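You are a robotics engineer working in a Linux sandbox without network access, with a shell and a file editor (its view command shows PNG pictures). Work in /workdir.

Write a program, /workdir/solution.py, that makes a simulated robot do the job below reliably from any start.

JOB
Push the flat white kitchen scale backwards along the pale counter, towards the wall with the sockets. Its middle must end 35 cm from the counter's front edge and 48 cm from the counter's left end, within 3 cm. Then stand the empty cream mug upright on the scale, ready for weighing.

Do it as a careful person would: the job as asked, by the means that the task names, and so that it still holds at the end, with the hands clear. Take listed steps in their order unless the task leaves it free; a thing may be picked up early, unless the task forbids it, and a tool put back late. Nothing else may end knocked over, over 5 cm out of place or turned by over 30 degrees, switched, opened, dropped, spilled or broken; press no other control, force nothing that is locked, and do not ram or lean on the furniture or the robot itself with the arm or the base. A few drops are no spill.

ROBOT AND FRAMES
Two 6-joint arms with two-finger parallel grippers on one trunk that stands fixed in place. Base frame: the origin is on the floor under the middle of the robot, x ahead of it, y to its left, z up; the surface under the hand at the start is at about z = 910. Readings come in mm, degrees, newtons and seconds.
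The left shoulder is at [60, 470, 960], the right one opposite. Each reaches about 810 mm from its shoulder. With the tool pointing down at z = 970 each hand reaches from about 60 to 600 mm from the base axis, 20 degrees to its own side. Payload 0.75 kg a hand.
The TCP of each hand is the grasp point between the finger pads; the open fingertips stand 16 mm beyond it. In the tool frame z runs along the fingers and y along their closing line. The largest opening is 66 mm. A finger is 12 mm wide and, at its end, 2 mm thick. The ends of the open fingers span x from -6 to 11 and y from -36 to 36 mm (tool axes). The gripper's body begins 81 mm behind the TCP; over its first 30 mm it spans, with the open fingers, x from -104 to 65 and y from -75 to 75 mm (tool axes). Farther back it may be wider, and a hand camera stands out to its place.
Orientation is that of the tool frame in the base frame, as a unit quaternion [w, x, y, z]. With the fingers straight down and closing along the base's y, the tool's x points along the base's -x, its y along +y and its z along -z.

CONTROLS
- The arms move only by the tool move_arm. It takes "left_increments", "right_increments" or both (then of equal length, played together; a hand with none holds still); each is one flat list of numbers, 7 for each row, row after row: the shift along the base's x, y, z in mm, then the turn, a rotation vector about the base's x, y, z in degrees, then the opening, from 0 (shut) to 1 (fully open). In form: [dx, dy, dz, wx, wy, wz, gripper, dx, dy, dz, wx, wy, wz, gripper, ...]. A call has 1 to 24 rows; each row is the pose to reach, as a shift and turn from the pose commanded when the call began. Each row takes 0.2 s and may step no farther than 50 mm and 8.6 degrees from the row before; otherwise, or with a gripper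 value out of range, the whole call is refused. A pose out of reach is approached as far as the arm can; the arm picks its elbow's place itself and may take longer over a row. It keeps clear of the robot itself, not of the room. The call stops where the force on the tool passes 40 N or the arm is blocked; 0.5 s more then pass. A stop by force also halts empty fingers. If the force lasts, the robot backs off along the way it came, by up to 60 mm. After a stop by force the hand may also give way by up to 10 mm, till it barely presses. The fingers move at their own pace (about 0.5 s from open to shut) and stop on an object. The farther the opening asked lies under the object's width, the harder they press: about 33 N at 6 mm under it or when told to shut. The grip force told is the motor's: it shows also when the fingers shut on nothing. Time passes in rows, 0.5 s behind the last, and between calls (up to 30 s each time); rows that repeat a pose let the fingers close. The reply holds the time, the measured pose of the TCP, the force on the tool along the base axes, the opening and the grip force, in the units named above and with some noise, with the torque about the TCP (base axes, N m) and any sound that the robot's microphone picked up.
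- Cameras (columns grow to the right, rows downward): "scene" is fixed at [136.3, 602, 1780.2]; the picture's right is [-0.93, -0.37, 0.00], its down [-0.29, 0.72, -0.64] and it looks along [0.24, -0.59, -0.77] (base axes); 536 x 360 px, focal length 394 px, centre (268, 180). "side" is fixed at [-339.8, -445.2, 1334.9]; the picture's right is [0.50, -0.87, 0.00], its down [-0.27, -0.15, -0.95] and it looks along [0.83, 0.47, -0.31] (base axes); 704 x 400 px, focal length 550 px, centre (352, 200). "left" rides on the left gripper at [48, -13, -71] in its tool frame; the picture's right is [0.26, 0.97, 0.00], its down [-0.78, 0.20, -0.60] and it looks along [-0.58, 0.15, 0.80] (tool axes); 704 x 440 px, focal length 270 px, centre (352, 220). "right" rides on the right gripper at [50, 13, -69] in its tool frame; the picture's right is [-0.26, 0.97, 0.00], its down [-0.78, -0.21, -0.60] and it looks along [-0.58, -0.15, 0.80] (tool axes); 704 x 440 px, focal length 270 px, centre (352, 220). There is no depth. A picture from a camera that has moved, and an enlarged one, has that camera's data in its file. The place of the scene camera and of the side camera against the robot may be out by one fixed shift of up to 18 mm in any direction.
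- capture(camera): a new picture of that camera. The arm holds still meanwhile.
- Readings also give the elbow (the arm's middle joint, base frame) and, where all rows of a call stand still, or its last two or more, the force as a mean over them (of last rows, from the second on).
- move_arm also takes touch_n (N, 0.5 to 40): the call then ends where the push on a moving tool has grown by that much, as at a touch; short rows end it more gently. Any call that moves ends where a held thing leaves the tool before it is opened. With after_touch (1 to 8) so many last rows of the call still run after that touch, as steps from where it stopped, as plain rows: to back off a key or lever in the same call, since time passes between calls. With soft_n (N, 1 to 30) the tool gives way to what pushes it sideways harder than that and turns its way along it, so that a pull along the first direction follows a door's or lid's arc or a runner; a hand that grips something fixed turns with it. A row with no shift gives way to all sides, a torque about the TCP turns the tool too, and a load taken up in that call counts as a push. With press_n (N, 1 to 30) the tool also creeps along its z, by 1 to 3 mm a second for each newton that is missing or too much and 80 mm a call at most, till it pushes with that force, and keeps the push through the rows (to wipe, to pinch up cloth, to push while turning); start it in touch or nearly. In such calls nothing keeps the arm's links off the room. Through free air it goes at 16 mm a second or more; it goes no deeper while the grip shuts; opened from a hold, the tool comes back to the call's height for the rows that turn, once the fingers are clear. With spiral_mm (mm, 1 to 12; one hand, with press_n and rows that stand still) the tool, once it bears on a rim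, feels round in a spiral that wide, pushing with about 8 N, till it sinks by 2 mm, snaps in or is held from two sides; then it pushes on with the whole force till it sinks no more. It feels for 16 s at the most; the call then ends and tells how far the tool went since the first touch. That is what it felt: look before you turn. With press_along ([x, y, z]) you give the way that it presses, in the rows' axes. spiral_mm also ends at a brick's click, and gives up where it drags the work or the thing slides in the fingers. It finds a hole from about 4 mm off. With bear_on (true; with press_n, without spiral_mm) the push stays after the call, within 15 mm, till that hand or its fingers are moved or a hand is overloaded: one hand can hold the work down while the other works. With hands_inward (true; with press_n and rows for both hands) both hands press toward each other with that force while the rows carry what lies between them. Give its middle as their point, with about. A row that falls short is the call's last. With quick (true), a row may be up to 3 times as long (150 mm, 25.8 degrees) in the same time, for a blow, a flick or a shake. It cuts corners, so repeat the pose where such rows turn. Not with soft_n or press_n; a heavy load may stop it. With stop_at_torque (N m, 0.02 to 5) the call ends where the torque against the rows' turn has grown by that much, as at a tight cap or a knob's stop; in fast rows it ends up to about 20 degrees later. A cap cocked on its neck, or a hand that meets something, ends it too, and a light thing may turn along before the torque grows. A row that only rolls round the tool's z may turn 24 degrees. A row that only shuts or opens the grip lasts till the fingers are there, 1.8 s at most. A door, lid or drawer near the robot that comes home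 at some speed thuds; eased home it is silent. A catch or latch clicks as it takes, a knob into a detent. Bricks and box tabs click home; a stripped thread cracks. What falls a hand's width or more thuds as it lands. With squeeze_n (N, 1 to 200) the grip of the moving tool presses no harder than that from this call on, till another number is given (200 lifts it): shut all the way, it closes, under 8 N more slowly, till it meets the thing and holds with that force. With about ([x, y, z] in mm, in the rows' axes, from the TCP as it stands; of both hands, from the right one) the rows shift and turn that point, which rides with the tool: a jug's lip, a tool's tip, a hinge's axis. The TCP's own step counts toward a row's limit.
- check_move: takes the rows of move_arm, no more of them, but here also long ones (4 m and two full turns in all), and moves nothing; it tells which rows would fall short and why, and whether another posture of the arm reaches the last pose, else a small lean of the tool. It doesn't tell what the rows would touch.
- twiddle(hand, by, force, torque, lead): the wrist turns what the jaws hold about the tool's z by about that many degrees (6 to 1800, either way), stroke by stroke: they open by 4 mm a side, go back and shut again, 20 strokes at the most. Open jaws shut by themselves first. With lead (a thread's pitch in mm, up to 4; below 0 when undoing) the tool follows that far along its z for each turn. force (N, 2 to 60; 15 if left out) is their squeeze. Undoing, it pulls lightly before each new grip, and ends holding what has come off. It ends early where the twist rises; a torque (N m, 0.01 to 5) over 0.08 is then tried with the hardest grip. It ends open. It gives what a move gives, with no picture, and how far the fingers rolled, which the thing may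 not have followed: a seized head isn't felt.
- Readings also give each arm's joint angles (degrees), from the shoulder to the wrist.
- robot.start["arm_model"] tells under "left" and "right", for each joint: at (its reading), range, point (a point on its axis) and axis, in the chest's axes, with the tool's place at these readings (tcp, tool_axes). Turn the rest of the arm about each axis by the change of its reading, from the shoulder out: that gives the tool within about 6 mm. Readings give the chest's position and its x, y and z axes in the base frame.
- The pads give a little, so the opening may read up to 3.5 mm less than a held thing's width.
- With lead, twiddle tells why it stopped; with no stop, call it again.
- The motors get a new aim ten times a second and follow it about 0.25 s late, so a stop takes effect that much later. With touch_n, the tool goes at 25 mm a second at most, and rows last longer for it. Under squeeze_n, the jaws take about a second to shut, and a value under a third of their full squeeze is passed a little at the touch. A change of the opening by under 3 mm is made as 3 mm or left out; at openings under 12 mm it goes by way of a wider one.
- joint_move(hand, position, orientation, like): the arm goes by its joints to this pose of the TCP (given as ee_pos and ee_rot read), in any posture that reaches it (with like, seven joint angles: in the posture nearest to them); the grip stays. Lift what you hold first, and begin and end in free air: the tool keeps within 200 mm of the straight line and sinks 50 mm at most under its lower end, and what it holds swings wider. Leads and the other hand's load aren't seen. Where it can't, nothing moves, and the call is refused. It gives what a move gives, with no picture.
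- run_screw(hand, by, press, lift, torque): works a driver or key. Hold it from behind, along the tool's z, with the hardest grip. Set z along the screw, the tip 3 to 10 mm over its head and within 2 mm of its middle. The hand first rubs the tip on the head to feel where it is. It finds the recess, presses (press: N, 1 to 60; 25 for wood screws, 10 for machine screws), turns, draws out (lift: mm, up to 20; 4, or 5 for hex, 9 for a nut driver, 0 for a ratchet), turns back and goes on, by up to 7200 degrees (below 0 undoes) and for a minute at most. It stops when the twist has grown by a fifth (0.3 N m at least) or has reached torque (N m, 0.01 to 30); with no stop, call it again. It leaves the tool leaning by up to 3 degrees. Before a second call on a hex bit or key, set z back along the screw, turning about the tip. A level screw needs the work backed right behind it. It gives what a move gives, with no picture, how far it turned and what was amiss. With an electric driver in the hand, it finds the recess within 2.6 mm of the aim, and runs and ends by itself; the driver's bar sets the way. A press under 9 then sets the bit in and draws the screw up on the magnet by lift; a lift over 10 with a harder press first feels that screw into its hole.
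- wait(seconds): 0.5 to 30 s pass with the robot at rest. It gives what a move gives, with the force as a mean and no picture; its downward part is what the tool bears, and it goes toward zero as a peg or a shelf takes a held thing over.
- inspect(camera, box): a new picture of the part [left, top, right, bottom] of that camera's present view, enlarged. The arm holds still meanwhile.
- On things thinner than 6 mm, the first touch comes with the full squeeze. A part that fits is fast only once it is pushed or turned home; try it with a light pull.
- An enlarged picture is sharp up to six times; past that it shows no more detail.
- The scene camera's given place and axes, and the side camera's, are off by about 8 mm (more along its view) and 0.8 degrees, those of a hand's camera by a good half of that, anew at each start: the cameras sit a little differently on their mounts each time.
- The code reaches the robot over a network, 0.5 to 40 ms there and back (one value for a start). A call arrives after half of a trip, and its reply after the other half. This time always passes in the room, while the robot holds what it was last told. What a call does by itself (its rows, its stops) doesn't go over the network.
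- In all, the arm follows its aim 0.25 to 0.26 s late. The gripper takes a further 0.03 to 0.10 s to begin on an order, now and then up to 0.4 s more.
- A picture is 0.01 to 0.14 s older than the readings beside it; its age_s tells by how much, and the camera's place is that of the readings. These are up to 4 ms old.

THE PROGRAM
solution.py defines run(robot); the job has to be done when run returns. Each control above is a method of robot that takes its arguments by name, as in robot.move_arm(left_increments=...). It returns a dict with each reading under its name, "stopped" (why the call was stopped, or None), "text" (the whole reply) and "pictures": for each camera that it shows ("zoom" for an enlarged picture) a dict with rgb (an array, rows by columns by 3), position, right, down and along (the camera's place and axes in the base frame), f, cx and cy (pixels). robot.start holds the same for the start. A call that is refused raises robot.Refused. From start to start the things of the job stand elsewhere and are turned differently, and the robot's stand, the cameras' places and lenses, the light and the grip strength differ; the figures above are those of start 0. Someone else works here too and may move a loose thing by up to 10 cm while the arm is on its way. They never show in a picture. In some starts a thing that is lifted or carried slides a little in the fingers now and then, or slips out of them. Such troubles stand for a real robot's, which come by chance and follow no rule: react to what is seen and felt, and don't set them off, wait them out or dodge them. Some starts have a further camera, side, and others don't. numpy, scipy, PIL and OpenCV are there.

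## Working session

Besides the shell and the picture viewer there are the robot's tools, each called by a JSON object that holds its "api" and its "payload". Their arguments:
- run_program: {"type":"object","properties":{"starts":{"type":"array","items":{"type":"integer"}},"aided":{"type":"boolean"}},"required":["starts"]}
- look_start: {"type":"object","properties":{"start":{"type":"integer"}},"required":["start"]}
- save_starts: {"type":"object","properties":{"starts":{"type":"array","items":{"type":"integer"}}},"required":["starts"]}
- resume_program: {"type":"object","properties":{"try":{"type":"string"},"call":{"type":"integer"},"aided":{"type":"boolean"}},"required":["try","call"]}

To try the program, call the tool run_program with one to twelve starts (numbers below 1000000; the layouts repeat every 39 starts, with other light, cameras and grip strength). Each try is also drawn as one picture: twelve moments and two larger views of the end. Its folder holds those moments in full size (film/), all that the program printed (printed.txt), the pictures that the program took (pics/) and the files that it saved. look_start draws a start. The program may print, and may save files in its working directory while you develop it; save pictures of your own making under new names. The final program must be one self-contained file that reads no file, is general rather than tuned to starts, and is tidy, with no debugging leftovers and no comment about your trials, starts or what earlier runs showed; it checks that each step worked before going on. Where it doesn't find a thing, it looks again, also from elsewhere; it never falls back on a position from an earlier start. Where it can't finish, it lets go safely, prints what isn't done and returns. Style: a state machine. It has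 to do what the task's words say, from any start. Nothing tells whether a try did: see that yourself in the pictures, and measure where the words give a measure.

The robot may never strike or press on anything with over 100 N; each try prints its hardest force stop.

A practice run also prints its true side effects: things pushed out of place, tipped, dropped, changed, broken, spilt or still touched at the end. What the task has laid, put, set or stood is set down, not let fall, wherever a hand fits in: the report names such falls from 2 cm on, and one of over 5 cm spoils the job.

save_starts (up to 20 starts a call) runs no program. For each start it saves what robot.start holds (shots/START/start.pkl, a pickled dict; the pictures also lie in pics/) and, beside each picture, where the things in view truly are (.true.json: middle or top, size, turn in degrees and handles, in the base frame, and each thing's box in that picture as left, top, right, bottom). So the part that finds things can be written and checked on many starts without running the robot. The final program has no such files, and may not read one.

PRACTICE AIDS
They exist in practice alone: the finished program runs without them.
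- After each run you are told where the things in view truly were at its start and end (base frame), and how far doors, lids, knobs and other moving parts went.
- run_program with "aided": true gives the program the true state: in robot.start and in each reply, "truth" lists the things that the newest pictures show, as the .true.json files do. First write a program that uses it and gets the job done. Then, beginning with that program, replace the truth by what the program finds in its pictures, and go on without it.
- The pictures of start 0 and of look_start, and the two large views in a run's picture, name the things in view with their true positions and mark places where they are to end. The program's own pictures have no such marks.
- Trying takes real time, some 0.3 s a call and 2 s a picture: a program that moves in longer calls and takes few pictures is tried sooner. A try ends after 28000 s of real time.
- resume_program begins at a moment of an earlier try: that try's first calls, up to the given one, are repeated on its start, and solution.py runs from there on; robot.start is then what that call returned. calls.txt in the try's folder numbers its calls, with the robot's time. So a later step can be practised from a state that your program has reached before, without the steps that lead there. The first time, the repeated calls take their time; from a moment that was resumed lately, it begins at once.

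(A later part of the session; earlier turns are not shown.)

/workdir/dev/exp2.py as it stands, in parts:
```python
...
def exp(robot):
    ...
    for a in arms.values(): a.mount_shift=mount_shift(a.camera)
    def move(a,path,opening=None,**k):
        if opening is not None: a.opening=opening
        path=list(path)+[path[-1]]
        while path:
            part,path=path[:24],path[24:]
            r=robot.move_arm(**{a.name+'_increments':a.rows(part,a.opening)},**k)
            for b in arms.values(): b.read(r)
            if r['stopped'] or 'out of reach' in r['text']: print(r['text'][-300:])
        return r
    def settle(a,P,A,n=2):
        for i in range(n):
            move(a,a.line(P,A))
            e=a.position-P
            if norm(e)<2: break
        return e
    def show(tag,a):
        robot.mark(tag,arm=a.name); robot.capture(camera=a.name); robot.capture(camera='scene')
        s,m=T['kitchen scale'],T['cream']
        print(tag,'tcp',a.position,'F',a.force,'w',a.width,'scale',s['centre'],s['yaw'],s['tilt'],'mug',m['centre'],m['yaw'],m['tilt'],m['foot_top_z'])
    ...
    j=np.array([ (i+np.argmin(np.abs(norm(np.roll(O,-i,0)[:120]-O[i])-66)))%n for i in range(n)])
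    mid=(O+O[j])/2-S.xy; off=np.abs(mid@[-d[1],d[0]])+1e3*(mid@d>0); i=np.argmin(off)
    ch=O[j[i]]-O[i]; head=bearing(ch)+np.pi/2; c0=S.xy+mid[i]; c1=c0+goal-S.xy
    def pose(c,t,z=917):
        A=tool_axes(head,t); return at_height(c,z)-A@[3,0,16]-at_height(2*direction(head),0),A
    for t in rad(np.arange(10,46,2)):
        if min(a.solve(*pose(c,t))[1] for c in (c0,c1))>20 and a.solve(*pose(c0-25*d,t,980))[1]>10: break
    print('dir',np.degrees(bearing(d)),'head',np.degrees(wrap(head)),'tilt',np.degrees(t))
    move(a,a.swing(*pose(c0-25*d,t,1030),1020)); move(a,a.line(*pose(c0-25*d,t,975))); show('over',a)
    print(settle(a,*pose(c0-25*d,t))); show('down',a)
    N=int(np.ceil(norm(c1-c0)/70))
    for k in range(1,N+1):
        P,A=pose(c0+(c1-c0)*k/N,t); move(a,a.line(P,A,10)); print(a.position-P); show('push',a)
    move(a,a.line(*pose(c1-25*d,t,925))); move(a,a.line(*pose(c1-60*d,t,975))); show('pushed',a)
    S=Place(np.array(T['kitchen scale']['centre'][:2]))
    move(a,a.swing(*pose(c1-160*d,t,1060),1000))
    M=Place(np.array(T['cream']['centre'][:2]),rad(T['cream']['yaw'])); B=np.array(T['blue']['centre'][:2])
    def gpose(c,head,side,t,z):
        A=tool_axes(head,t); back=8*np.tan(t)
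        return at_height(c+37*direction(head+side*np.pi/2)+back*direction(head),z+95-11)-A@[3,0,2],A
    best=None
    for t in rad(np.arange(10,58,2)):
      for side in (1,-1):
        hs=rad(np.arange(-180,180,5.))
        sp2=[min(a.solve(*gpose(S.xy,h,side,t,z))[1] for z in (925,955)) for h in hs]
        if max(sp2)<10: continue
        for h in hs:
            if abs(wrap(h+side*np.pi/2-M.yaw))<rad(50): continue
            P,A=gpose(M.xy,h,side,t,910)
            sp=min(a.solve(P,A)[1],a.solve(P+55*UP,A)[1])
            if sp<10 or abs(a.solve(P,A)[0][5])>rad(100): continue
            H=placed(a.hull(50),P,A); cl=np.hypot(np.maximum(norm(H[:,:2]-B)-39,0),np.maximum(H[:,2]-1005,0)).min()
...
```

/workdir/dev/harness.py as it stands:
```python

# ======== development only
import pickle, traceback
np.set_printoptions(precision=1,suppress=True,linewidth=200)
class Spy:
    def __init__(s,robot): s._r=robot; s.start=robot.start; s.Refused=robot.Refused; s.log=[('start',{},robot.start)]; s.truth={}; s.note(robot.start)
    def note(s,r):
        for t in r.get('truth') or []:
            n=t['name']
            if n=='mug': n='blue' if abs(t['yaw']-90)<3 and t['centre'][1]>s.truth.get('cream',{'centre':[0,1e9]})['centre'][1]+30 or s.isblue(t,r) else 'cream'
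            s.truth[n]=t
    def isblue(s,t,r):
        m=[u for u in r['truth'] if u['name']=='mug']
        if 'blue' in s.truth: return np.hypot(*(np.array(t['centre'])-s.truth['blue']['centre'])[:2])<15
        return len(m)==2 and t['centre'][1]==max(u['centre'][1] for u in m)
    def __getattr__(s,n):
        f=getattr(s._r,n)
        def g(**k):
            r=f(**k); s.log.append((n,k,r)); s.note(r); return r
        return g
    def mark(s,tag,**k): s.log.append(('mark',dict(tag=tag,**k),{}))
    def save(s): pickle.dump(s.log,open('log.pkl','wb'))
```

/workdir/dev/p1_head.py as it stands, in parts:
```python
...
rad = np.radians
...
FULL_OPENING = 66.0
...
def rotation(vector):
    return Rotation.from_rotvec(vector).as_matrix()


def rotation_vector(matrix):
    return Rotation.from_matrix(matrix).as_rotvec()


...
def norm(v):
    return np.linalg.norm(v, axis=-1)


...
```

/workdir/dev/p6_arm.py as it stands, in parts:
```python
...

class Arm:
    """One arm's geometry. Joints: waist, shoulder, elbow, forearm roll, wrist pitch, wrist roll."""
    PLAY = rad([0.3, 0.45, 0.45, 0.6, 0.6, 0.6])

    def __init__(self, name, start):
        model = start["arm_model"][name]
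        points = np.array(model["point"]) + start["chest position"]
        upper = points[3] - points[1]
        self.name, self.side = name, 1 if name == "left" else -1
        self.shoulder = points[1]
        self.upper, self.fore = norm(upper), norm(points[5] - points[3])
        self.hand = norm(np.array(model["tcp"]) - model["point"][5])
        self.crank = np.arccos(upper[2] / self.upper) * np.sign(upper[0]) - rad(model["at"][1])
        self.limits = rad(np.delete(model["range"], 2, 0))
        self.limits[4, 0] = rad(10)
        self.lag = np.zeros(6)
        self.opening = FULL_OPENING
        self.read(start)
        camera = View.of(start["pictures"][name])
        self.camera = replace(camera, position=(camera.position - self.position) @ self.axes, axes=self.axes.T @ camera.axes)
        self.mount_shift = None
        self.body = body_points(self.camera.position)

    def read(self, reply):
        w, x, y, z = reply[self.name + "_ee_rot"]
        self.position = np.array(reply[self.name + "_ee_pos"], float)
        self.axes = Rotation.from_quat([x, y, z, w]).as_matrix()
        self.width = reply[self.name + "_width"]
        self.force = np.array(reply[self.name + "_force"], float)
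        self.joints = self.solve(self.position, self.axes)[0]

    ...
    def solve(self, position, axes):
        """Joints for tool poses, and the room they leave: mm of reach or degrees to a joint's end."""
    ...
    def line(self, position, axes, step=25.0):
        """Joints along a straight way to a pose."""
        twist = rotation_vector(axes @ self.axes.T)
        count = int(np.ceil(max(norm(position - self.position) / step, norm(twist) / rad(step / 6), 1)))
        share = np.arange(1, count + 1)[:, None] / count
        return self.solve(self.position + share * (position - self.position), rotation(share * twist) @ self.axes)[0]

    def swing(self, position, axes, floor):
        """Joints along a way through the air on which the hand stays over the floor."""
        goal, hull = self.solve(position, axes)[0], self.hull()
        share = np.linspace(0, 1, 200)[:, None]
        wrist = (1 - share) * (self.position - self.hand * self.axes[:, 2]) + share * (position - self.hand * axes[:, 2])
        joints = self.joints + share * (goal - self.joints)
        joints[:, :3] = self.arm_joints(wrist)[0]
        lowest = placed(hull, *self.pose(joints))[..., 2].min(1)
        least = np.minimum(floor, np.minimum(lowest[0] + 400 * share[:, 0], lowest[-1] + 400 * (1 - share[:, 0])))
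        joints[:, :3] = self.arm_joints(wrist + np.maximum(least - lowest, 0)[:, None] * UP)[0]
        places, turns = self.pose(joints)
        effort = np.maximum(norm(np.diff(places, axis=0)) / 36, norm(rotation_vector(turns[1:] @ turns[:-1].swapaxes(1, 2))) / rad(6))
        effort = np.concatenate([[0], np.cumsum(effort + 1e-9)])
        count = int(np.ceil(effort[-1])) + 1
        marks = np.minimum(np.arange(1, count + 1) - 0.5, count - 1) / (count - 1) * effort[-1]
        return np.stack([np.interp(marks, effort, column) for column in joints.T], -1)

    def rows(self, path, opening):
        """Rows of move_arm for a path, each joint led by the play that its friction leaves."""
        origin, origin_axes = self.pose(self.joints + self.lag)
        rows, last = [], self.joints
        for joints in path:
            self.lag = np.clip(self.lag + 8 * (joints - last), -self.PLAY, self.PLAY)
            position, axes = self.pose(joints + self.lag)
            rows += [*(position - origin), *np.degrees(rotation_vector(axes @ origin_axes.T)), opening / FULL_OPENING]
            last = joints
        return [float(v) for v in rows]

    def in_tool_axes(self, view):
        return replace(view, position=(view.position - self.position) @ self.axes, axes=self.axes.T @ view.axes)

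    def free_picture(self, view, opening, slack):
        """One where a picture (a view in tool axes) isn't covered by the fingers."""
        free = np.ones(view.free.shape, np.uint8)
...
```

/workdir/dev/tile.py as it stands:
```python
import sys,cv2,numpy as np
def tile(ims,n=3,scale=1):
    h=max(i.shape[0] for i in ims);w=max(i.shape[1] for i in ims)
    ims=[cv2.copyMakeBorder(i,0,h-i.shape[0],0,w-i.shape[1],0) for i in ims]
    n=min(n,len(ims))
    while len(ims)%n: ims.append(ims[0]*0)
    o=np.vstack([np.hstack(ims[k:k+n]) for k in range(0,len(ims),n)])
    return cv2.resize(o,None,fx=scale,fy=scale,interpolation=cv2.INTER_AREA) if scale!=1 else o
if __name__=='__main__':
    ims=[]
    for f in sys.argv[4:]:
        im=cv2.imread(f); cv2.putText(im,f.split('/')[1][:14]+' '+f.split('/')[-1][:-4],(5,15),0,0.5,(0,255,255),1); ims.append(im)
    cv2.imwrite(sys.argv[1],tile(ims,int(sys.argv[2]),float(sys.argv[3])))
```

{"api": "run_program", "payload": {"starts": [0,14], "aided": true}}

```text
start 0: the program ran to its end; ended at 48 s after 62 calls; force stops 3, the hardest at 40 N; side effects: none; picture: runs/006_start0/film.png
truly, at the start (base frame, mm): kitchen scale middle [484.0, -253.0, 919.0], turned -90.0 degrees; tea counter worktop top [579.0, -450.0, 910.0], turned -90.0 degrees; mug middle [342.0, -63.0, 957.0], turned -89.0 degrees; kitchen scale tare button middle [398.0, -308.0, 929.0], slid to -0.0 (shut 0.0, open 2.0); teaspoon middle [370.0, -500.0, 917.0], turned 90.0 degrees; electric cooking pot heat dial middle [553.0, -510.0, 962.0], turned to 210.0 degrees (shut 210.0, open 0.0); mug middle [491.0, 218.0, 957.0], turned 90.0 degrees; electric cooking pot lid middle [683.0, -510.0, 1125.0], turned -90.0 degrees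; dial middle [380.0, -670.0, 958.0], turned to 0.0 degrees (shut 0.0, open 355.0); kitchen timer middle [380.0, -670.0, 927.0], turned -90.0 degrees; electric cooking pot middle [683.0, -510.0, 1005.0], turned -90.0 degrees; kettle lid middle [670.0, 135.0, 1125.0], turned to -0.0 degrees (shut 0.0, open 82.0)
truly, at the end (base frame, mm): kitchen scale middle [610.0, -211.0, 919.0], turned -100.0 degrees; tea counter worktop top [579.0, -450.0, 910.0], turned -90.0 degrees; mug middle [628.0, -215.0, 975.0], turned -20.0 degrees; teaspoon middle [370.0, -500.0, 917.0], turned 90.0 degrees; dial middle [380.0, -670.0, 958.0], turned to 0.0 degrees (shut 0.0, open 355.0); kitchen timer middle [380.0, -670.0, 927.0], turned -90.0 degrees; electric cooking pot heat dial middle [553.0, -510.0, 962.0], turned to 210.0 degrees (shut 210.0, open 0.0); mug middle [491.0, 218.0, 957.0], turned 90.0 degrees; kitchen scale tare button middle [517.0, -251.0, 929.0], slid to -0.0 (shut 0.0, open 2.0); electric cooking pot lid middle [683.0, -510.0, 1125.0], turned -90.0 degrees; electric cooking pot middle [683.0, -510.0, 1005.0], turned -90.0 degrees
truly, parts that move: kitchen scale tare button slides from 0 (shut) to 2 (open) mm: -0 at the start, -0 to -0 on the way, -0 at the end; electric cooking pot heat dial turns from 210 (shut) to 0 (open) degrees: 210 at the start, 210 to 210 on the way, 210 at the end; dial turns from 0 (shut) to 355 (open) degrees: 0 at the start, 0 to 0 on the way, 0 at the end; kettle lid turns from 0 (shut) to 82 (open) degrees: -0 at the start, -0 to -0 on the way, -0 at the end; top tea counter drawer slides from 0 (shut) to 475 (open) mm: 0 at the start, 0 to 0 on the way, 0 at the end; kettle switch turns from 0 (shut) to 14 (open) degrees: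 0 at the start, 0 to 0 on the way, 0 at the end; second tea counter drawer slides from 0 (shut) to 475 (open) mm: 0 at the start, 0 to 0 on the way, 0 at the end
0] -89.0 0 [910.0, 1005.0]
t position: [-0.0, 0.1, 959.8]
chest axes: [[1.0, 0.0, 0.0], [0.0, 1.0, -0.0001], [0.0, 0.0001, 1.0]]
stops so far: 3, the hardest at 40 N
stopped in row 14 (right hand): the force on the tool passed its limit at 40 N (the readings are from after the stop); the commanded pose is now the measured one
[-37.3 -11.3   1.2]
push tcp [ 487.4 -243.2  934.5] F [16.4  9.4  6.5] w 66.0 scale [599.0, -209.0, 919.0] -101.0 0 mug [342.0, -63.0, 957.0] -89.0 0 [910.0, 1005.0]
pushed tcp [ 472.3 -255.5  983.9] F [15.3  9.6  0.7] w 66.0 scale [610.0, -211.0, 919.0] -100.0 0 mug [342.0, -63.0, 957.0] -89.0 0 [910.0, 1005.0]
grasp tilt 22.0 1 [ 0. 55.]
hover tcp [ 345.8  -27.7 1053.5] F [ -9.  -21.   -9.7] w 66.0 scale [610.0, -211.0, 919.0] -100.0 0 mug [342.0, -63.0, 957.0] -89.0 0 [910.0, 1005.0]
[ 0.8 -1.1  4.5]
in tcp [ 348.1  -27.1 1001.5] F [-4.2 -9.  -5.2] w 50.2 scale [610.0, -211.0, 919.0] -100.0 0 mug [342.0, -63.0, 957.0] -89.0 0 [910.0, 1005.0]
shut tcp [ 348.4  -27.2 1002.3] F [-2.  -2.9 -1. ] w 5.0 scale [610.0, -211.0, 919.0] -100.0 0 mug [352.0, -85.0, 958.0] -77.0 1 [909.0, 1006.0]
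lift tcp [ 346.9  -24.  1034.1] F [ -9.7 -22.1 -11.6] w 5.0 scale [610.0, -211.0, 919.0] -100.0 0 mug [353.0, -82.0, 990.0] -76.0 1 [941.0, 1038.0]
via tcp [ 331.1 -134.2 1031.3] F [ 9.2 15.2  1.5] w 5.0 scale [610.0, -211.0, 919.0] -100.0 0 mug [358.0, -184.0, 984.0] -50.0 3 [933.0, 1035.0]
above tcp [ 581.1 -186.4 1039.8] F [-28.5 -12.2 -14.5] w 5.0 scale [610.0, -211.0, 919.0] -100.0 0 mug [623.0, -216.0, 989.0] -21.0 6 [935.0, 1042.0]
[ 2.3  1.9 -2.3]
lower tcp [ 585.  -183.6 1022.7] F [23.6 10.5  9.8] w 5.0 scale [610.0, -211.0, 919.0] -100.0 0 mug [629.0, -215.0, 976.0] -21.0 2 [927.0, 1025.0]
[ 0.4 -0.2  5.1]
lower tcp [ 583.1 -185.7 1022.1] F [11.   6.4  4.7] w 5.0 scale [610.0, -211.0, 919.0] -100.0 0 mug [628.0, -215.0, 976.0] -20.0 1 [927.0, 1024.0]
[-0.6  0.6  9.7]
lower tcp [ 582.1 -184.9 1020.7] F [20.7  7.6 20.9] w 5.0 scale [610.0, -211.0, 919.0] -100.0 0 mug [628.0, -215.0, 976.0] -20.0 0 [928.0, 1023.0]
open tcp [ 581.4 -184.2 1020.9] F [-6.2 -2.1 -2.8] w 49.8 scale [610.0, -211.0, 919.0] -100.0 0 mug [628.0, -215.0, 975.0] -20.0 0 [928.0, 1023.0]
out tcp [ 575.6 -197.5 1061.9] F [-26.5 -11.7 -12.8] w 49.8 scale [610.0, -211.0, 919.0] -100.0 0 mug [628.0, -215.0, 975.0] -20.0 0 [928.0, 1023.0]
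end tcp [ 263.2 -483.8 1142.1] F [8.8 0.3 7.4] w 65.7 scale [610.0, -211.0, 919.0] -100.0 0 mug [628.0, -215.0, 975.0] -20.0 0 [928.0, 1023.0]

start 14: the program ran to its end; ended at 54 s after 65 calls; force stops 1, the hardest at 40 N; side effects: none; picture: runs/006_start14/film.png
truly, at the start (base frame, mm): kitchen scale middle [366.0, 29.0, 919.0], turned -90.0 degrees; tea counter worktop top [579.0, -200.0, 910.0], turned -90.0 degrees; mug middle [343.0, 203.0, 957.0], turned -180.0 degrees; kitchen scale tare button middle [280.0, -26.0, 929.0], slid to -0.0 (shut 0.0, open 2.0); teaspoon middle [370.0, -250.0, 917.0], turned 90.0 degrees; mug middle [430.0, 370.0, 957.0], turned 90.0 degrees; kettle switch middle [573.0, 333.0, 948.0], turned to 0.0 degrees (shut 0.0, open 14.0); electric cooking pot heat dial middle [553.0, -260.0, 962.0], turned to 210.0 degrees (shut 210.0, open 0.0); dial middle [380.0, -420.0, 958.0], turned to 0.0 degrees (shut 0.0, open 355.0); top tea counter drawer middle [516.0, 238.0, 787.0], slid to 0.0 (shut 0.0, open 475.0); kitchen timer middle [380.0, -420.0, 927.0], turned -90.0 degrees; kettle lid middle [671.0, 385.0, 1125.0], turned to -0.0 degrees (shut 0.0, open 82.0); kettle middle [670.0, 357.0, 1024.0], turned -90.0 degrees; electric cooking pot lid middle [683.0, -260.0, 1125.0], turned -90.0 degrees
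truly, at the end (base frame, mm): kitchen scale middle [631.0, 46.0, 919.0], turned -91.0 degrees; tea counter worktop top [579.0, -200.0, 910.0], turned -90.0 degrees; mug middle [666.0, 28.0, 975.0], turned -79.0 degrees; dial middle [380.0, -420.0, 958.0], turned to 0.0 degrees (shut 0.0, open 355.0); kitchen timer middle [380.0, -420.0, 927.0], turned -90.0 degrees; mug middle [430.0, 370.0, 957.0], turned 90.0 degrees; teaspoon middle [370.0, -250.0, 917.0], turned 90.0 degrees; induction plate heat dial middle [429.0, -760.0, 947.0], turned to 210.0 degrees (shut 210.0, open 0.0); kettle switch middle [573.0, 333.0, 948.0], turned to 0.0 degrees (shut 0.0, open 14.0); electric cooking pot heat dial middle [553.0, -260.0, 962.0], turned to 210.0 degrees (shut 210.0, open 0.0); kettle lid middle [671.0, 385.0, 1125.0], turned to -0.0 degrees (shut 0.0, open 82.0); induction plate middle [605.0, -680.0, 942.0], turned -90.0 degrees; kettle middle [670.0, 357.0, 1024.0], turned -90.0 degrees
truly, parts that move: kitchen scale tare button slides from 0 (shut) to 2 (open) mm: -0 at the start, -0 to -0 on the way, -0 at the end; kettle switch turns from 0 (shut) to 14 (open) degrees: 0 at the start, 0 to 0 on the way, 0 at the end; electric cooking pot heat dial turns from 210 (shut) to 0 (open) degrees: 210 at the start, 210 to 210 on the way, 210 at the end; dial turns from 0 (shut) to 355 (open) degrees: 0 at the start, 0 to 0 on the way, 0 at the end; top tea counter drawer slides from 0 (shut) to 475 (open) mm: 0 at the start, 0 to 0 on the way, 0 at the end; kettle lid turns from 0 (shut) to 82 (open) degrees: -0 at the start, -0 to -0 on the way, -0 at the end; induction plate heat dial turns from 210 (shut) to 0 (open) degrees: 210 at the start, 210 to 210 on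 the way, 210 at the end; second tea counter drawer slides from 0 (shut) to 475 (open) mm: 0 at the start, 0 to 0 on the way, 0 at the end
 919.0] -89.0 0 mug [343.0, 203.0, 957.0] -180.0 0 [910.0, 1005.0]
[-1.8 -1.2 -0.6]
push tcp [512.4  51.5 932.2] F [-21.7  19.7  -1.5] w 65.9 scale [631.0, 46.0, 919.0] -91.0 0 mug [343.0, 203.0, 957.0] -180.0 0 [910.0, 1005.0]
pushed tcp [450.7  41.1 986.9] F [ 0.3  1.7 -9.5] w 65.9 scale [631.0, 46.0, 919.0] -91.0 0 mug [343.0, 203.0, 957.0] -180.0 0 [910.0, 1005.0]
grasp tilt 54.0 1 [-80. -25.]
hover tcp [ 383.9  202.9 1063. ] F [14.4 -5.3  3.1] w 65.9 scale [631.0, 46.0, 919.0] -91.0 0 mug [343.0, 203.0, 957.0] -180.0 0 [910.0, 1005.0]
70.0]
chest position: [0.1, 0.1, 960.0]
chest axes: [[1.0, 0.0, 0.0], [0.0, 1.0, 0.0], [0.0, 0.0, 1.0]]
stops so far: 1, the hardest at 40 N
stopped in row 2 (left hand): the force on the tool passed its limit at 40 N (the readings are from after the stop); the commanded pose is now the measured one
[ 0.3 -0.2 10.8]
in tcp [ 381.7  198.2 1008.4] F [-0.2  0.   0.9] w 50.0 scale [631.0, 46.0, 919.0] -91.0 0 mug [342.0, 203.0, 958.0] -180.0 1 [909.0, 1007.0]
shut tcp [ 383.1  198.5 1008.6] F [ 4.5 -1.9 -0.3] w 9.1 scale [631.0, 46.0, 919.0] -91.0 0 mug [327.0, 191.0, 958.0] -169.0 0 [910.0, 1006.0]
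lift tcp [ 384.2  198.5 1034.1] F [ -0.9   1.  -12.3] w 6.3 scale [631.0, 46.0, 919.0] -91.0 0 mug [330.0, 181.0, 981.0] -160.0 5 [930.0, 1032.0]
via tcp [ 380.9   99.9 1042.7] F [-10.2  11.8  -5.6] w 6.3 scale [631.0, 46.0, 919.0] -91.0 0 mug [344.0, 59.0, 989.0] -132.0 8 [934.0, 1044.0]
above tcp [ 659.4   76.5 1029.3] F [-29.   21.6 -10.6] w 6.3 scale [631.0, 46.0, 919.0] -91.0 0 mug [645.0, 22.0, 979.0] -102.0 7 [925.0, 1032.0]
[2.8 0.9 3.9]
lower tcp [ 659.5   75.7 1029.5] F [ 26.  -18.5   9.6] w 6.3 scale [631.0, 46.0, 919.0] -91.0 0 mug [645.0, 20.0, 979.0] -104.0 8 [926.0, 1033.0]
[ 1.3  2.2 12. ]
lower tcp [ 658.    77.  1029.6] F [ 21.1 -10.6  11. ] w 6.3 scale [631.0, 46.0, 919.0] -91.0 0 mug [644.0, 21.0, 980.0] -103.0 9 [927.0, 1033.0]
[-0.6  1.3 17.2]
lower tcp [ 656.1   76.1 1028.8] F [-2.3  6.7 10.8] w 6.3 scale [631.0, 46.0, 919.0] -91.0 0 mug [642.0, 19.0, 980.0] -103.0 9 [926.0, 1034.0]
open tcp [ 649.2   67.1 1017.4] F [-10.    9.    5.8] w 49.4 scale [631.0, 46.0, 919.0] -91.0 0 mug [640.0, 22.0, 981.0] -86.0 14 [923.0, 1039.0]
out tcp [ 638.3   89.4 1016.7] F [ 25.7 -19.4   2.7] w 49.6 scale [631.0, 46.0, 919.0] -91.0 0 mug [634.0, 26.0, 984.0] -93.0 18 [923.0, 1044.0]
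end tcp [ 267.6  478.6 1149.1] F [ 2.9 -2.3 -7.8] w 65.5 scale [631.0, 46.0, 919.0] -91.0 0 mug [666.0, 28.0, 975.0] -79.0 0 [928.0, 1023.0]
```

```bash
cd /workdir; grep -E '^(dir|over|down|push|\[|stopped)' runs/006_start0/printed.txt | head -16 | cut -c1-130;  grep -E '^(dir|over|down|push|\[|stopped)' runs/006_start14/printed.txt | head -14| cut -c1-130; python3 dev/tile.py v/a.png 4 0.55 $(ls runs/006_start0/pics/*right.png | sed -n 2,17p)
```

```text
dir 26.56505117707799 head 11.392275054583832 tilt 10.0
over tcp [ 354.2 -316.1  994.5] F [ 1.8 -0.6  7.5] w 66.0 scale [484.0, -253.0, 919.0] -90.0 0 mug [342.0, -63.0, 957.0] -89.0 0 [
[-2.6  1.5  1. ]
down tcp [ 353.7 -314.5  934.3] F [-9.  -6.9 -2.8] w 66.0 scale [484.0, -253.0, 919.0] -90.0 0 mug [342.0, -63.0, 957.0] -89.0 0 [
stopped in row 6 (right hand): the force on the tool passed its limit at 40 N (the readings are from after the stop); the commande
[-43.3 -17.8   1.5]
push tcp [ 384.1 -298.3  934.8] F [11.3  6.5  6.3] w 66.0 scale [495.0, -250.0, 919.0] -91.0 0 mug [342.0, -63.0, 957.0] -89.0 0 [
stopped in row 4 (right hand): the force on the tool passed its limit at 40 N (the readings are from after the stop); the commande
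[-80.8 -37.6   1.9]
push tcp [ 395.2 -293.8  935.2] F [10.8  5.1  5.8] w 66.0 scale [506.0, -247.0, 919.0] -92.0 0 mug [342.0, -63.0, 957.0] -89.0 0 [
stopped in row 14 (right hand): the force on the tool passed its limit at 40 N (the readings are from after the stop); the command
[-37.3 -11.3   1.2]
push tcp [ 487.4 -243.2  934.5] F [16.4  9.4  6.5] w 66.0 scale [599.0, -209.0, 919.0] -101.0 0 mug [342.0, -63.0, 957.0] -89.0 0 
pushed tcp [ 472.3 -255.5  983.9] F [15.3  9.6  0.7] w 66.0 scale [610.0, -211.0, 919.0] -100.0 0 mug [342.0, -63.0, 957.0] -89.0 
[ 0.8 -1.1  4.5]
[ 2.3  1.9 -2.3]
dir 8.827687221073083 head 0.0 tilt 24.000000000000004
over tcp [226.2   9.3 991.4] F [-0.3 -3.1  7. ] w 65.9 scale [366.0, 29.0, 919.0] -90.0 0 mug [343.0, 203.0, 957.0] -180.0 0 [910.
[-0.7  2.8 -1.3]
down tcp [224.8  10.7 931.5] F [-3.6 19.3 -3.5] w 65.9 scale [366.0, 29.0, 919.0] -90.0 0 mug [343.0, 203.0, 957.0] -180.0 0 [910.
[-7.1 -6.3 -1.8]
push tcp [309.1  15.7 931. ] F [-9.9 11.2  4.2] w 65.9 scale [430.0, 30.0, 919.0] -91.0 0 mug [343.0, 203.0, 957.0] -180.0 0 [910.
[-1.4  2.3 -1.3]
push tcp [380.8  34.5 931.5] F [-13.3  16.5  -2.1] w 65.9 scale [501.0, 40.0, 919.0] -90.0 0 mug [343.0, 203.0, 957.0] -180.0 0 [9
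[ 0.4 -0.5 -1.4]
push tcp [448.6  42.  931.4] F [-17.3  18.5  -3.2] w 65.9 scale [568.0, 44.0, 919.0] -89.0 0 mug [343.0, 203.0, 957.0] -180.0 0 [9
[-1.8 -1.2 -0.6]
push tcp [512.4  51.5 932.2] F [-21.7  19.7  -1.5] w 65.9 scale [631.0, 46.0, 919.0] -91.0 0 mug [343.0, 203.0, 957.0] -180.0 0 [9
pushed tcp [450.7  41.1 986.9] F [ 0.3  1.7 -9.5] w 65.9 scale [631.0, 46.0, 919.0] -91.0 0 mug [343.0, 203.0, 957.0] -180.0 0 [91
stopped in row 2 (left hand): the force on the tool passed its limit at 40 N (the readings are from after the stop); the commanded
```

View /workdir/v/a.png

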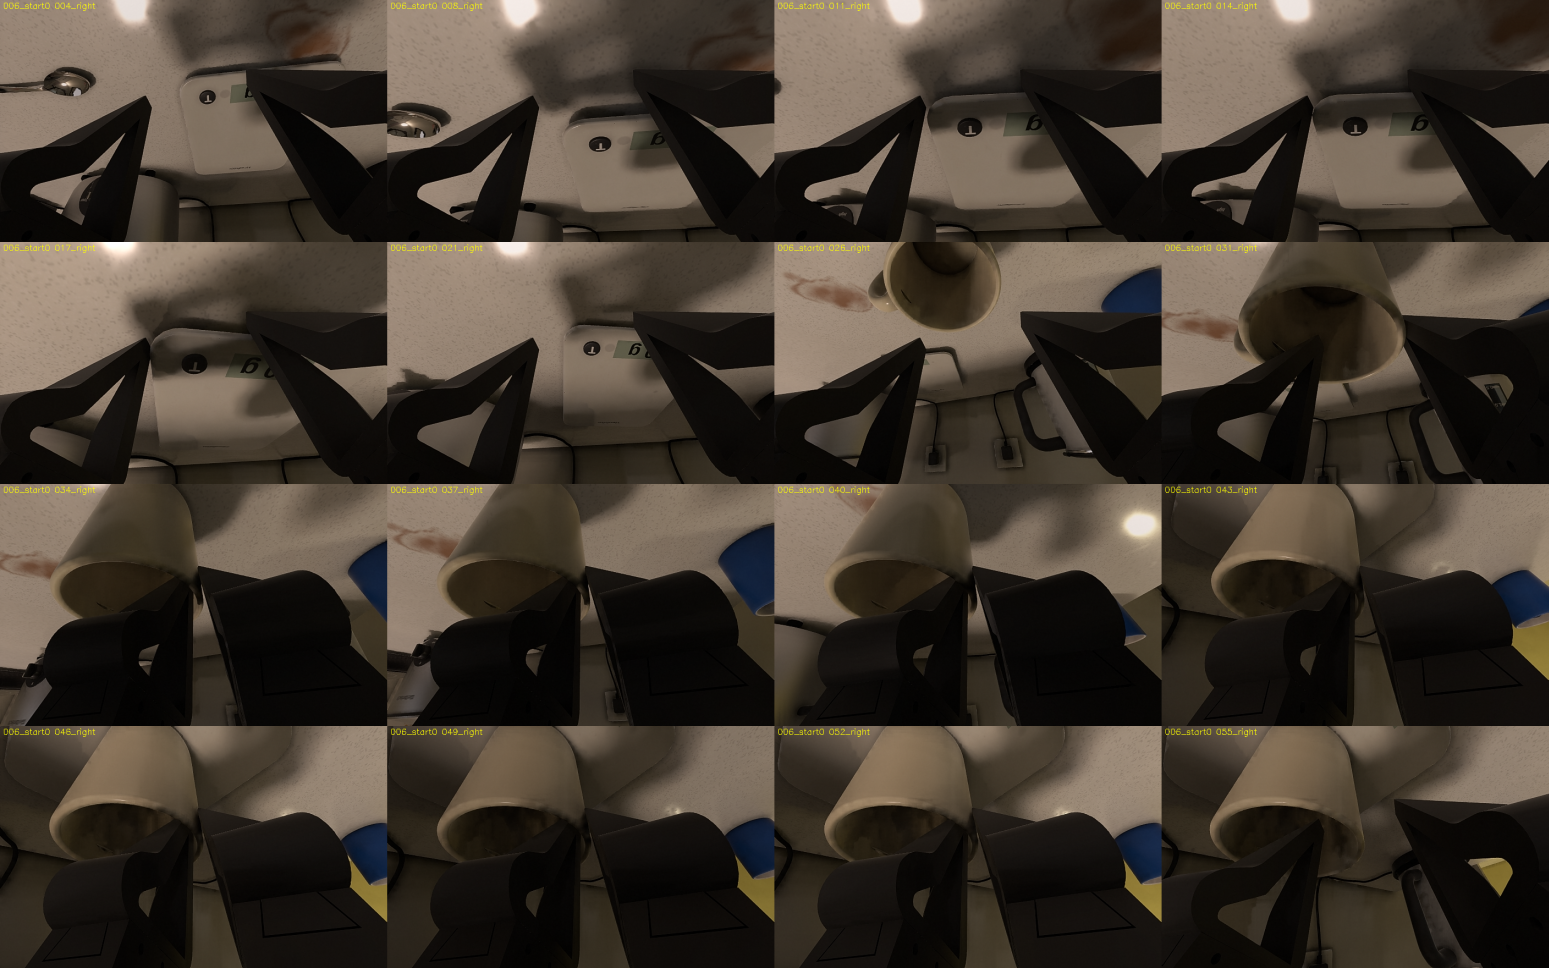

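```bash
cd /workdir; cat > dev/t7.py <<'E'
exec(open('dev/data.py').read())
for d in sys.argv[1:]:
    L=pickle.load(open(d+'/log.pkl','rb')); s=L[0][2]
    arms={n:Arm(n,s) for n in('left','right')}
    aim={n:(a.position,a.axes) for n,a in arms.items()}
    print(d)
    for name,k,r in L:
        if name!='move_arm': continue
        for n,a in arms.items():
            a.read(r)
            if n+'_increments' in k:
                row=np.array(k[n+'_increments'][-7:])
                aim[n]=(aim[n][0]+row[:3],rotation(rad(row[3:6]))@aim[n][1])
                if r['stopped']: aim[n]=(a.position,a.axes)
                print(n[0],len(k[n+'_increments'])//7,aim[n][0]-a.position,np.degrees(rotation_vector(aim[n][1]@a.axes.T)),np.degrees(a.solve(*aim[n])[0]-a.joints),a.force,'STOP' if r['stopped'] else '')
E
python3 dev/t7.py runs/005_start1 runs/006_start0 | cut -c1-140
```

```text
runs/005_start1
r 11 [-2.6  0.9 -3.7] [-0.9 -0.8 -0.1] [ 1.2 -1.2  1.6 -1.1 -1.2  1. ] [ 9.6  0.4 10.1] 
l 19 [-4.3  2.4  3. ] [-1.7 -0.5 -0.3] [ 0.6 -1.5  1.8 -1.6 -1.1  1.2] [11.5 -9.4 13.4] 
l 6 [-0.3 -2.3 -1.1] [-1.5  0.3 -0.7] [ 0.4 -0.2  1.1 -1.7 -1.   1.4] [-14.6  13.1 -14.3] 
l 24 [-3.   0.8  8.5] [-0.5 -2.   0.2] [-0.8 -1.5  0.8  1.7 -1.  -1.2] [ 12.8 -12.9   8.6] 
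l 24 [-3.2  1.3  7.3] [-1.8 -2.4 -1.1] [-0.1 -1.8  2.2  2.9 -2.9 -2.4] [  9.6 -14.3   5. ] 
l 8 [-2.8  1.2  5.9] [-2.1 -1.2 -1.3] [ 0.4 -1.5  1.6  2.3 -2.8 -2.5] [  7.9 -14.5   3.3] 
l 24 [-0.3 -0.8  3. ] [-0.3 -2.4  1. ] [-1.4 -1.1  0.9  1.8 -1.2 -2.9] [  1.1  -0.6 -10.3] 
l 14 [ 2.3 -1.1 -3.1] [ 0.7 -0.1  0.6] [-1.2  0.2  0.5  1.  -0.8 -1.6] [ -7.1  -2.2 -12.1] 
r 17 [0.7 1.9 2. ] [1.3 0.6 0.9] [-0.5  0.5 -0.3  1.8  0.1 -1.3] [-11.5 -15.9 -11. ] 
r 6 [0.1 3.5 4.8] [ 1.1 -0.3  0.8] [-0.1  0.7 -1.6  0.8  0.4 -0.9] [-12.6 -21.7  -8.8] 
runs/006_start0
l 6 [-1.9  0.4 -0.6] [-0.1 -0.5 -0.1] [ 0.4 -0.7  0.6 -0.2 -0.4  0.4] [10.7 -1.2 11.8] 
r 5 [-0.2  1.2  4. ] [ 0.2 -1.   0.2] [ 0.4 -0.6 -0.1 -0.4 -0.3  0.3] [12.3  5.   6.1] 
r 4 [ 2.   2.2 -4.5] [-0.4  0.5 -0.2] [ 0.2  1.1 -0.4 -0.2 -0.1  0.5] [ 1.8 -0.6  7.5] 
r 4 [ 0.8  1.9 -4.1] [-0.7  0.7 -0. ] [ 0.4  1.2 -0.6 -0.4  0.3  0.6] [0.9 2.3 7.5] 
r 2 [ 3.   3.8 -1.1] [-0.4  0.1  0. ] [ 0.5  1.  -1.  -0.4  0.2  0.7] [-9.  -6.9 -2.8] 
r 10 [0. 0. 0.] [0. 0. 0.] [0. 0. 0. 0. 0. 0.] [11.3  6.5  6.3] STOP
r 12 [0. 0. 0.] [0. 0. 0.] [0. 0. 0. 0. 0. 0.] [10.8  5.1  5.8] STOP
r 16 [0. 0. 0.] [0. 0. 0.] [0. 0. 0. 0. 0. 0.] [16.4  9.4  6.5] STOP
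r 2 [ 6.9 -1.3 -1.5] [-0.3 -0.4 -0.9] [-0.3  1.  -1.3 -0.6  0.1  0.8] [-17.7  -8.7  -2.8] 
r 4 [ 0.  -2.9  8. ] [ 0.4 -0.8 -0.4] [-0.3 -1.1  0.1 -0.1  0.1  0.1] [15.3  9.6  0.7] 
r 7 [-2.5 -1.3  1.7] [ 0.1 -0.3 -0.1] [ 0.1 -0.7  0.5 -0.1 -0.1  0.2] [13.1  6.8  4.5] 
r 10 [ 2.   3.1 -1.1] [ 0.7  0.3 -0.8] [-0.2  0.8 -1.2  0.5  0.1  0.6] [ -9.  -21.   -9.7] 
r 2 [ 3.6  1.4 -5.2] [ 0.4  1.  -0.4] [-0.7  0.9 -0.7  1.1 -0.2 -0.2] [1.1 3.7 6.9] 
r 3 [ 2.5  2.7 -1.2] [ 0.4  0.2 -0.2] [-0.2  0.7 -0.9  0.3 -0.1 -0. ] [4.  6.4 5.7] 
r 2 [2.6 1.  3.3] [ 1.1  0.5 -0.5] [-0.5 -0.  -0.7  0.9 -0.1  0. ] [-4.2 -9.  -5.2] 
r 2 [2.3 1.1 2.5] [ 1.   0.2 -0.7] [-0.4  0.  -0.5  0.6 -0.2  0.4] [-2.  -2.9 -1. ] 
r 5 [1.6 0.9 0.9] [ 0.7 -0.2 -0.2] [-0.1 -0.2  0.1  0.  -0.7  0.3] [ -9.7 -22.1 -11.6] 
r 9 [ 0.6 -1.7  8.5] [ 1.7 -1.  -0. ] [-0.3 -1.5  0.6  0.1 -1.1 -0.1] [ 9.2 15.2  1.5] 
r 14 [ 2.4 -1.2  2.6] [-0.1 -1.2 -0.2] [-0.  -0.6  0.8 -0.6 -1.2 -0.2] [-28.5 -12.2 -14.5] 
r 4 [-0.1 -1.   9.1] [ 0.1 -1.9 -0.4] [ 0.2 -1.8  1.8 -0.9 -1.8  0.2] [23.6 10.5  9.8] 
r 3 [ 0.6 -2.6  4.7] [-0.1 -0.8 -0.7] [-0.1 -0.9  0.8 -0.6 -0.7  0.4] [11.   6.4  4.7] 
r 4 [  0.8  -1.  -15.2] [-1.6  1.  -0.4] [ 0.3  1.2  0.4 -1.3 -0.1  0.6] [20.7  7.6 20.9] 
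r 2 [  1.5  -1.7 -15.4] [-1.7  0.9 -0.6] [ 0.2  1.3  0.3 -1.4 -0.   0.7] [-6.2 -2.1 -2.8] 
r 7 [ 1.6 -1.3 -1.7] [-0.2 -0.4 -0.4] [-0.  -0.6  1.4 -0.4 -1.2  0. ] [-26.5 -11.7 -12.8] 
r 7 [-4.9 -0.9  6.2] [ 0.3 -1.7 -0.5] [ 0.6 -2.   1.8 -1.  -1.5  0.8] [17.9  9.2  8.6] 
r 13 [-2.  -0.2 -8.5] [-0.6  0.4 -0.8] [ 0.8 -0.6  2.  -0.9 -1.   1.4] [8.8 0.3 7.4] 
```

```bash
cd /workdir; python3 - <<'E'
s=open('dev/p6_arm.py').read()
old=s[s.index('    def rows(self'):s.index('    def in_tool_axes')]
new='''    def rows(self, path, opening):
        """Rows of move_arm for a path, each joint led by its sag and by the play that friction leaves."""
        origin, origin_axes = self.aim
        rows, last = [], self.joints
        for joints in path:
            self.lag = np.clip(self.lag + 8 * (joints - last), -self.PLAY, self.PLAY)
            for self.aim in between(self.aim, self.pose(joints + self.lag + self.sag), 48.0):
                rows.append([*(self.aim[0] - origin), *np.degrees(rotation_vector(self.aim[1] @ origin_axes.T)),
                             opening / FULL_OPENING])
            last = joints
        return np.ravel(rows).tolist()

    def learn_sag(self):
        self.sag = self.solve(*self.aim)[0] - self.joints - self.lag

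'''
s=s.replace(old,new)
old=s[s.index('        twist = rotation_vector(axes @ self.axes.T)'):s.index('    def swing')]
s=s.replace(old,'''        return np.array([self.solve(*pose)[0] for pose in between((self.position, self.axes), (position, axes), step)])

''')
s=s.replace('''class Arm:''','''def between(first, last, step):
    """Poses on the straight way from one pose to another, at most step mm and step / 6 degrees apart."""
    shift, twist = last[0] - first[0], rotation_vector(last[1] @ first[1].T)
    count = int(np.ceil(max(norm(shift) / step, norm(twist) / rad(step / 6), 1)))
    return [(first[0] + k / count * shift, rotation(k / count * twist) @ first[1]) for k in range(1, count + 1)]


class Arm:''')
s=s.replace("        self.lag = np.zeros(6)\n","        self.lag, self.sag = np.zeros(6), np.zeros(6)\n").replace("        self.read(start)\n","        self.read(start)\n        self.aim = self.position, self.axes\n")
s=s.replace("PLAY = rad([0.3, 0.45, 0.45, 0.6, 0.6, 0.6])","PLAY = rad([0.3, 0.65, 0.65, 0.5, 0.4, 0.4])")
open('dev/p6_arm.py','w').write(s)
s=open('dev/exp2.py').read()
old=s[s.index('    def move('):s.index('    def settle')]
s=s.replace(old,'''    def move(a,path,opening=None,free=True,**k):
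        if opening is not None: a.opening=opening
        path=list(path)+[path[-1]]
        while path:
            part,path=path[:20],path[20:]
            r=robot.move_arm(**{a.name+'_increments':a.rows(part,a.opening)},**k)
            for b in arms.values(): b.read(r)
            if r['stopped']:
                a.aim=a.position,a.axes; print('STOP',r['stopped'][:60]); return r
        if free: a.learn_sag()
        return r
''')
open('dev/exp2.py','w').write(s)
i=s.index("    move(a,a.swing(*pose(c0-25*d,t,1030)")
s3=s[:i]+'''    c=c0
    move(a,a.swing(*pose(c0-25*d,t,1030),1020))
    for t,z,step in ((10,917,10),(10,923,10),(25,917,10),(25,922,10),(25,917,4)):
        t=rad(t)
        move(a,a.line(*pose(c-25*d,t,945)))
        print('==',np.degrees(t),z,settle(a,*pose(c-25*d,t,z)));
        move(a,a.line(*pose(c-10*d,t,z),10)); print('free',a.position-pose(c-10*d,t,z)[0],a.force)
        s0=np.array(T['kitchen scale']['centre'][:2])
        P,A=pose(c+30*d,t,z); move(a,a.line(P,A,step),free=False); print(a.position-P); show('push',a)
        c=c+np.array(T['kitchen scale']['centre'][:2])-s0
        move(a,a.line(*pose(c-25*d,t,930)))
    move(a,a.line(*pose(c-45*d,t,950)))
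    for z in range(930,897,-4):
        P,A=pose(c-45*d,t,z); move(a,a.line(P,A),free=z>920); print(z,a.position-P,a.force)
    move(a,a.line(*pose(c-45*d,t,980)))
'''
open('dev/exp3.py','w').write(s3)
E
cat dev/p1_head.py dev/p2_view.py dev/p6_arm.py dev/harness.py dev/exp3.py > solution.py; python3 -c "import solution"
```

```text
(no output)
```

{"api": "run_program", "payload": {"starts": [0], "aided": true}}

```text
start 0: the program ran to its end; ended at 52 s after 53 calls; force stops 0; side effects: none; picture: runs/007_start0/film.png
truly, at the start (base frame, mm): kitchen scale middle [484.0, -253.0, 919.0], turned -90.0 degrees; tea counter worktop top [579.0, -450.0, 910.0], turned -90.0 degrees; mug middle [342.0, -63.0, 957.0], turned -89.0 degrees; kitchen scale tare button middle [398.0, -308.0, 929.0], slid to -0.0 (shut 0.0, open 2.0); teaspoon middle [370.0, -500.0, 917.0], turned 90.0 degrees; electric cooking pot heat dial middle [553.0, -510.0, 962.0], turned to 210.0 degrees (shut 210.0, open 0.0); mug middle [491.0, 218.0, 957.0], turned 90.0 degrees; electric cooking pot lid middle [683.0, -510.0, 1125.0], turned -90.0 degrees; dial middle [380.0, -670.0, 958.0], turned to 0.0 degrees (shut 0.0, open 355.0); kitchen timer middle [380.0, -670.0, 927.0], turned -90.0 degrees; electric cooking pot middle [683.0, -510.0, 1005.0], turned -90.0 degrees; kettle lid middle [670.0, 135.0, 1125.0], turned to -0.0 degrees (shut 0.0, open 82.0)
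truly, at the end (base frame, mm): kitchen scale middle [631.0, -219.0, 919.0], turned -101.0 degrees; tea counter worktop top [579.0, -450.0, 910.0], turned -90.0 degrees; mug middle [342.0, -63.0, 957.0], turned -89.0 degrees; kitchen scale tare button middle [536.0, -257.0, 929.0], slid to -0.0 (shut 0.0, open 2.0); electric cooking pot heat dial middle [553.0, -510.0, 962.0], turned to 210.0 degrees (shut 210.0, open 0.0); teaspoon middle [370.0, -500.0, 917.0], turned 90.0 degrees; electric cooking pot middle [683.0, -510.0, 1005.0], turned -90.0 degrees; electric cooking pot lid middle [683.0, -510.0, 1125.0], turned -90.0 degrees; top tea counter drawer middle [516.0, -12.0, 787.0], slid to 0.0 (shut 0.0, open 475.0); electric cooking pot cord middle [834.0, -370.0, 951.0]; kettle switch middle [573.0, 83.0, 948.0], turned to 0.0 degrees (shut 0.0, open 14.0); dial middle [380.0, -670.0, 958.0], turned to 0.0 degrees (shut 0.0, open 355.0); mug middle [491.0, 218.0, 957.0], turned 90.0 degrees; kitchen timer middle [380.0, -670.0, 927.0], turned -90.0 degrees; electric cooking pot plug middle [885.0, -320.0, 1120.0], turned -90.0 degrees; kettle middle [670.0, 107.0, 1024.0], turned -90.0 degrees
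truly, parts that move: kitchen scale tare button slides from 0 (shut) to 2 (open) mm: -0 at the start, -0 to -0 on the way, -0 at the end; electric cooking pot heat dial turns from 210 (shut) to 0 (open) degrees: 210 at the start, 210 to 210 on the way, 210 at the end; dial turns from 0 (shut) to 355 (open) degrees: 0 at the start, 0 to 0 on the way, 0 at the end; kettle lid turns from 0 (shut) to 82 (open) degrees: -0 at the start, -0 to -0 on the way, -0 at the end; top tea counter drawer slides from 0 (shut) to 475 (open) mm: 0 at the start, 0 to 0 on the way, 0 at the end; kettle switch turns from 0 (shut) to 14 (open) degrees: 0 at the start, 0 to 0 on the way, 0 at the end; second tea counter drawer slides from 0 (shut) to 475 (open) mm: 0 at the start, 0 to 0 on the way, 0 at the end
dir 26.56505117707799 head 11.392275054583832 tilt 10.0
== 10.0 917 [-3.3  4.   0.3]
free [ 4.2 -2.3  3.4] [-14.5  -5.8   0.6]
[-7.1  5.   1.2]
push tcp [ 398.4 -286.4  934.5] F [-16.9  -9.5   5.9] w 66.0 scale [510.0, -244.0, 919.0] -94.0 0 mug [342.0, -63.0, 957.0] -89.0 0 [910.0, 1005.0]
== 10.0 923 [-0.9  6.5  2. ]
free [ 1.6 -5.3 -0.5] [-13.7  -6.2  -2.7]
[-5.4  5.9 -2.2]
push tcp [ 425.1 -276.5  937.1] F [-15.4  -7.   -1.7] w 66.0 scale [537.0, -236.0, 919.0] -98.0 0 mug [342.0, -63.0, 957.0] -89.0 0 [910.0, 1005.0]
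== 25.0 917 [ 3.1 -0.3  1.1]
free [-0.9  1.   0.7] [-11.4  -6.5  -2.2]
[-3.2 -1.8  1.1]
push tcp [ 450.2 -277.1  933.9] F [-17.   -7.2   5.6] w 66.0 scale [567.0, -231.0, 919.0] -99.0 0 mug [342.0, -63.0, 957.0] -89.0 0 [910.0, 1005.0]
== 25.0 922 [ 1.2 -0.1  1.3]
free [-1.5  0.5  0.2] [-11.9  -7.   -2.5]
[ 1.3 -1.6 -3.7]
push tcp [ 484.7 -271.9  934.1] F [-16.3  -7.5  -2.7] w 66.0 scale [602.0, -224.0, 919.0] -100.0 0 mug [342.0, -63.0, 957.0] -89.0 0 [910.0, 1005.0]
== 25.0 917 [0.8 2.8 2. ]
free [ 1.  -2.3  0.3] [-15.8  -6.8  -1.7]
[-4.6  5.7 -2. ]
push tcp [ 513.8 -257.6  930.8] F [-17.8  -9.    0.9] w 66.0 scale [631.0, -219.0, 919.0] -101.0 0 mug [342.0, -63.0, 957.0] -89.0 0 [910.0, 1005.0]
930 [ 0.7 -1.5  5.4] [1.9 1.1 7.3]
926 [-1.2  0.8 -2.1] [-12.4  -4.   -1. ]
922 [1.1 0.3 0.3] [-2.1 -1.6  4.9]
918 [ 1.1 -1.1  1.1] [-0.3  1.3  5.2]
914 [1.  0.9 1.4] [1.8 0.2 6.1]
910 [1.3 0.9 4.9] [ 1.3  2.9 15.9]
906 [1.3 0.9 8.8] [-1.5  0.4 19.2]
902 [ 1.4  1.2 12.9] [-5.6 -3.9 20.8]
898 [ 1.8  1.2 16.6] [-7.7 -0.5 27.8]
```

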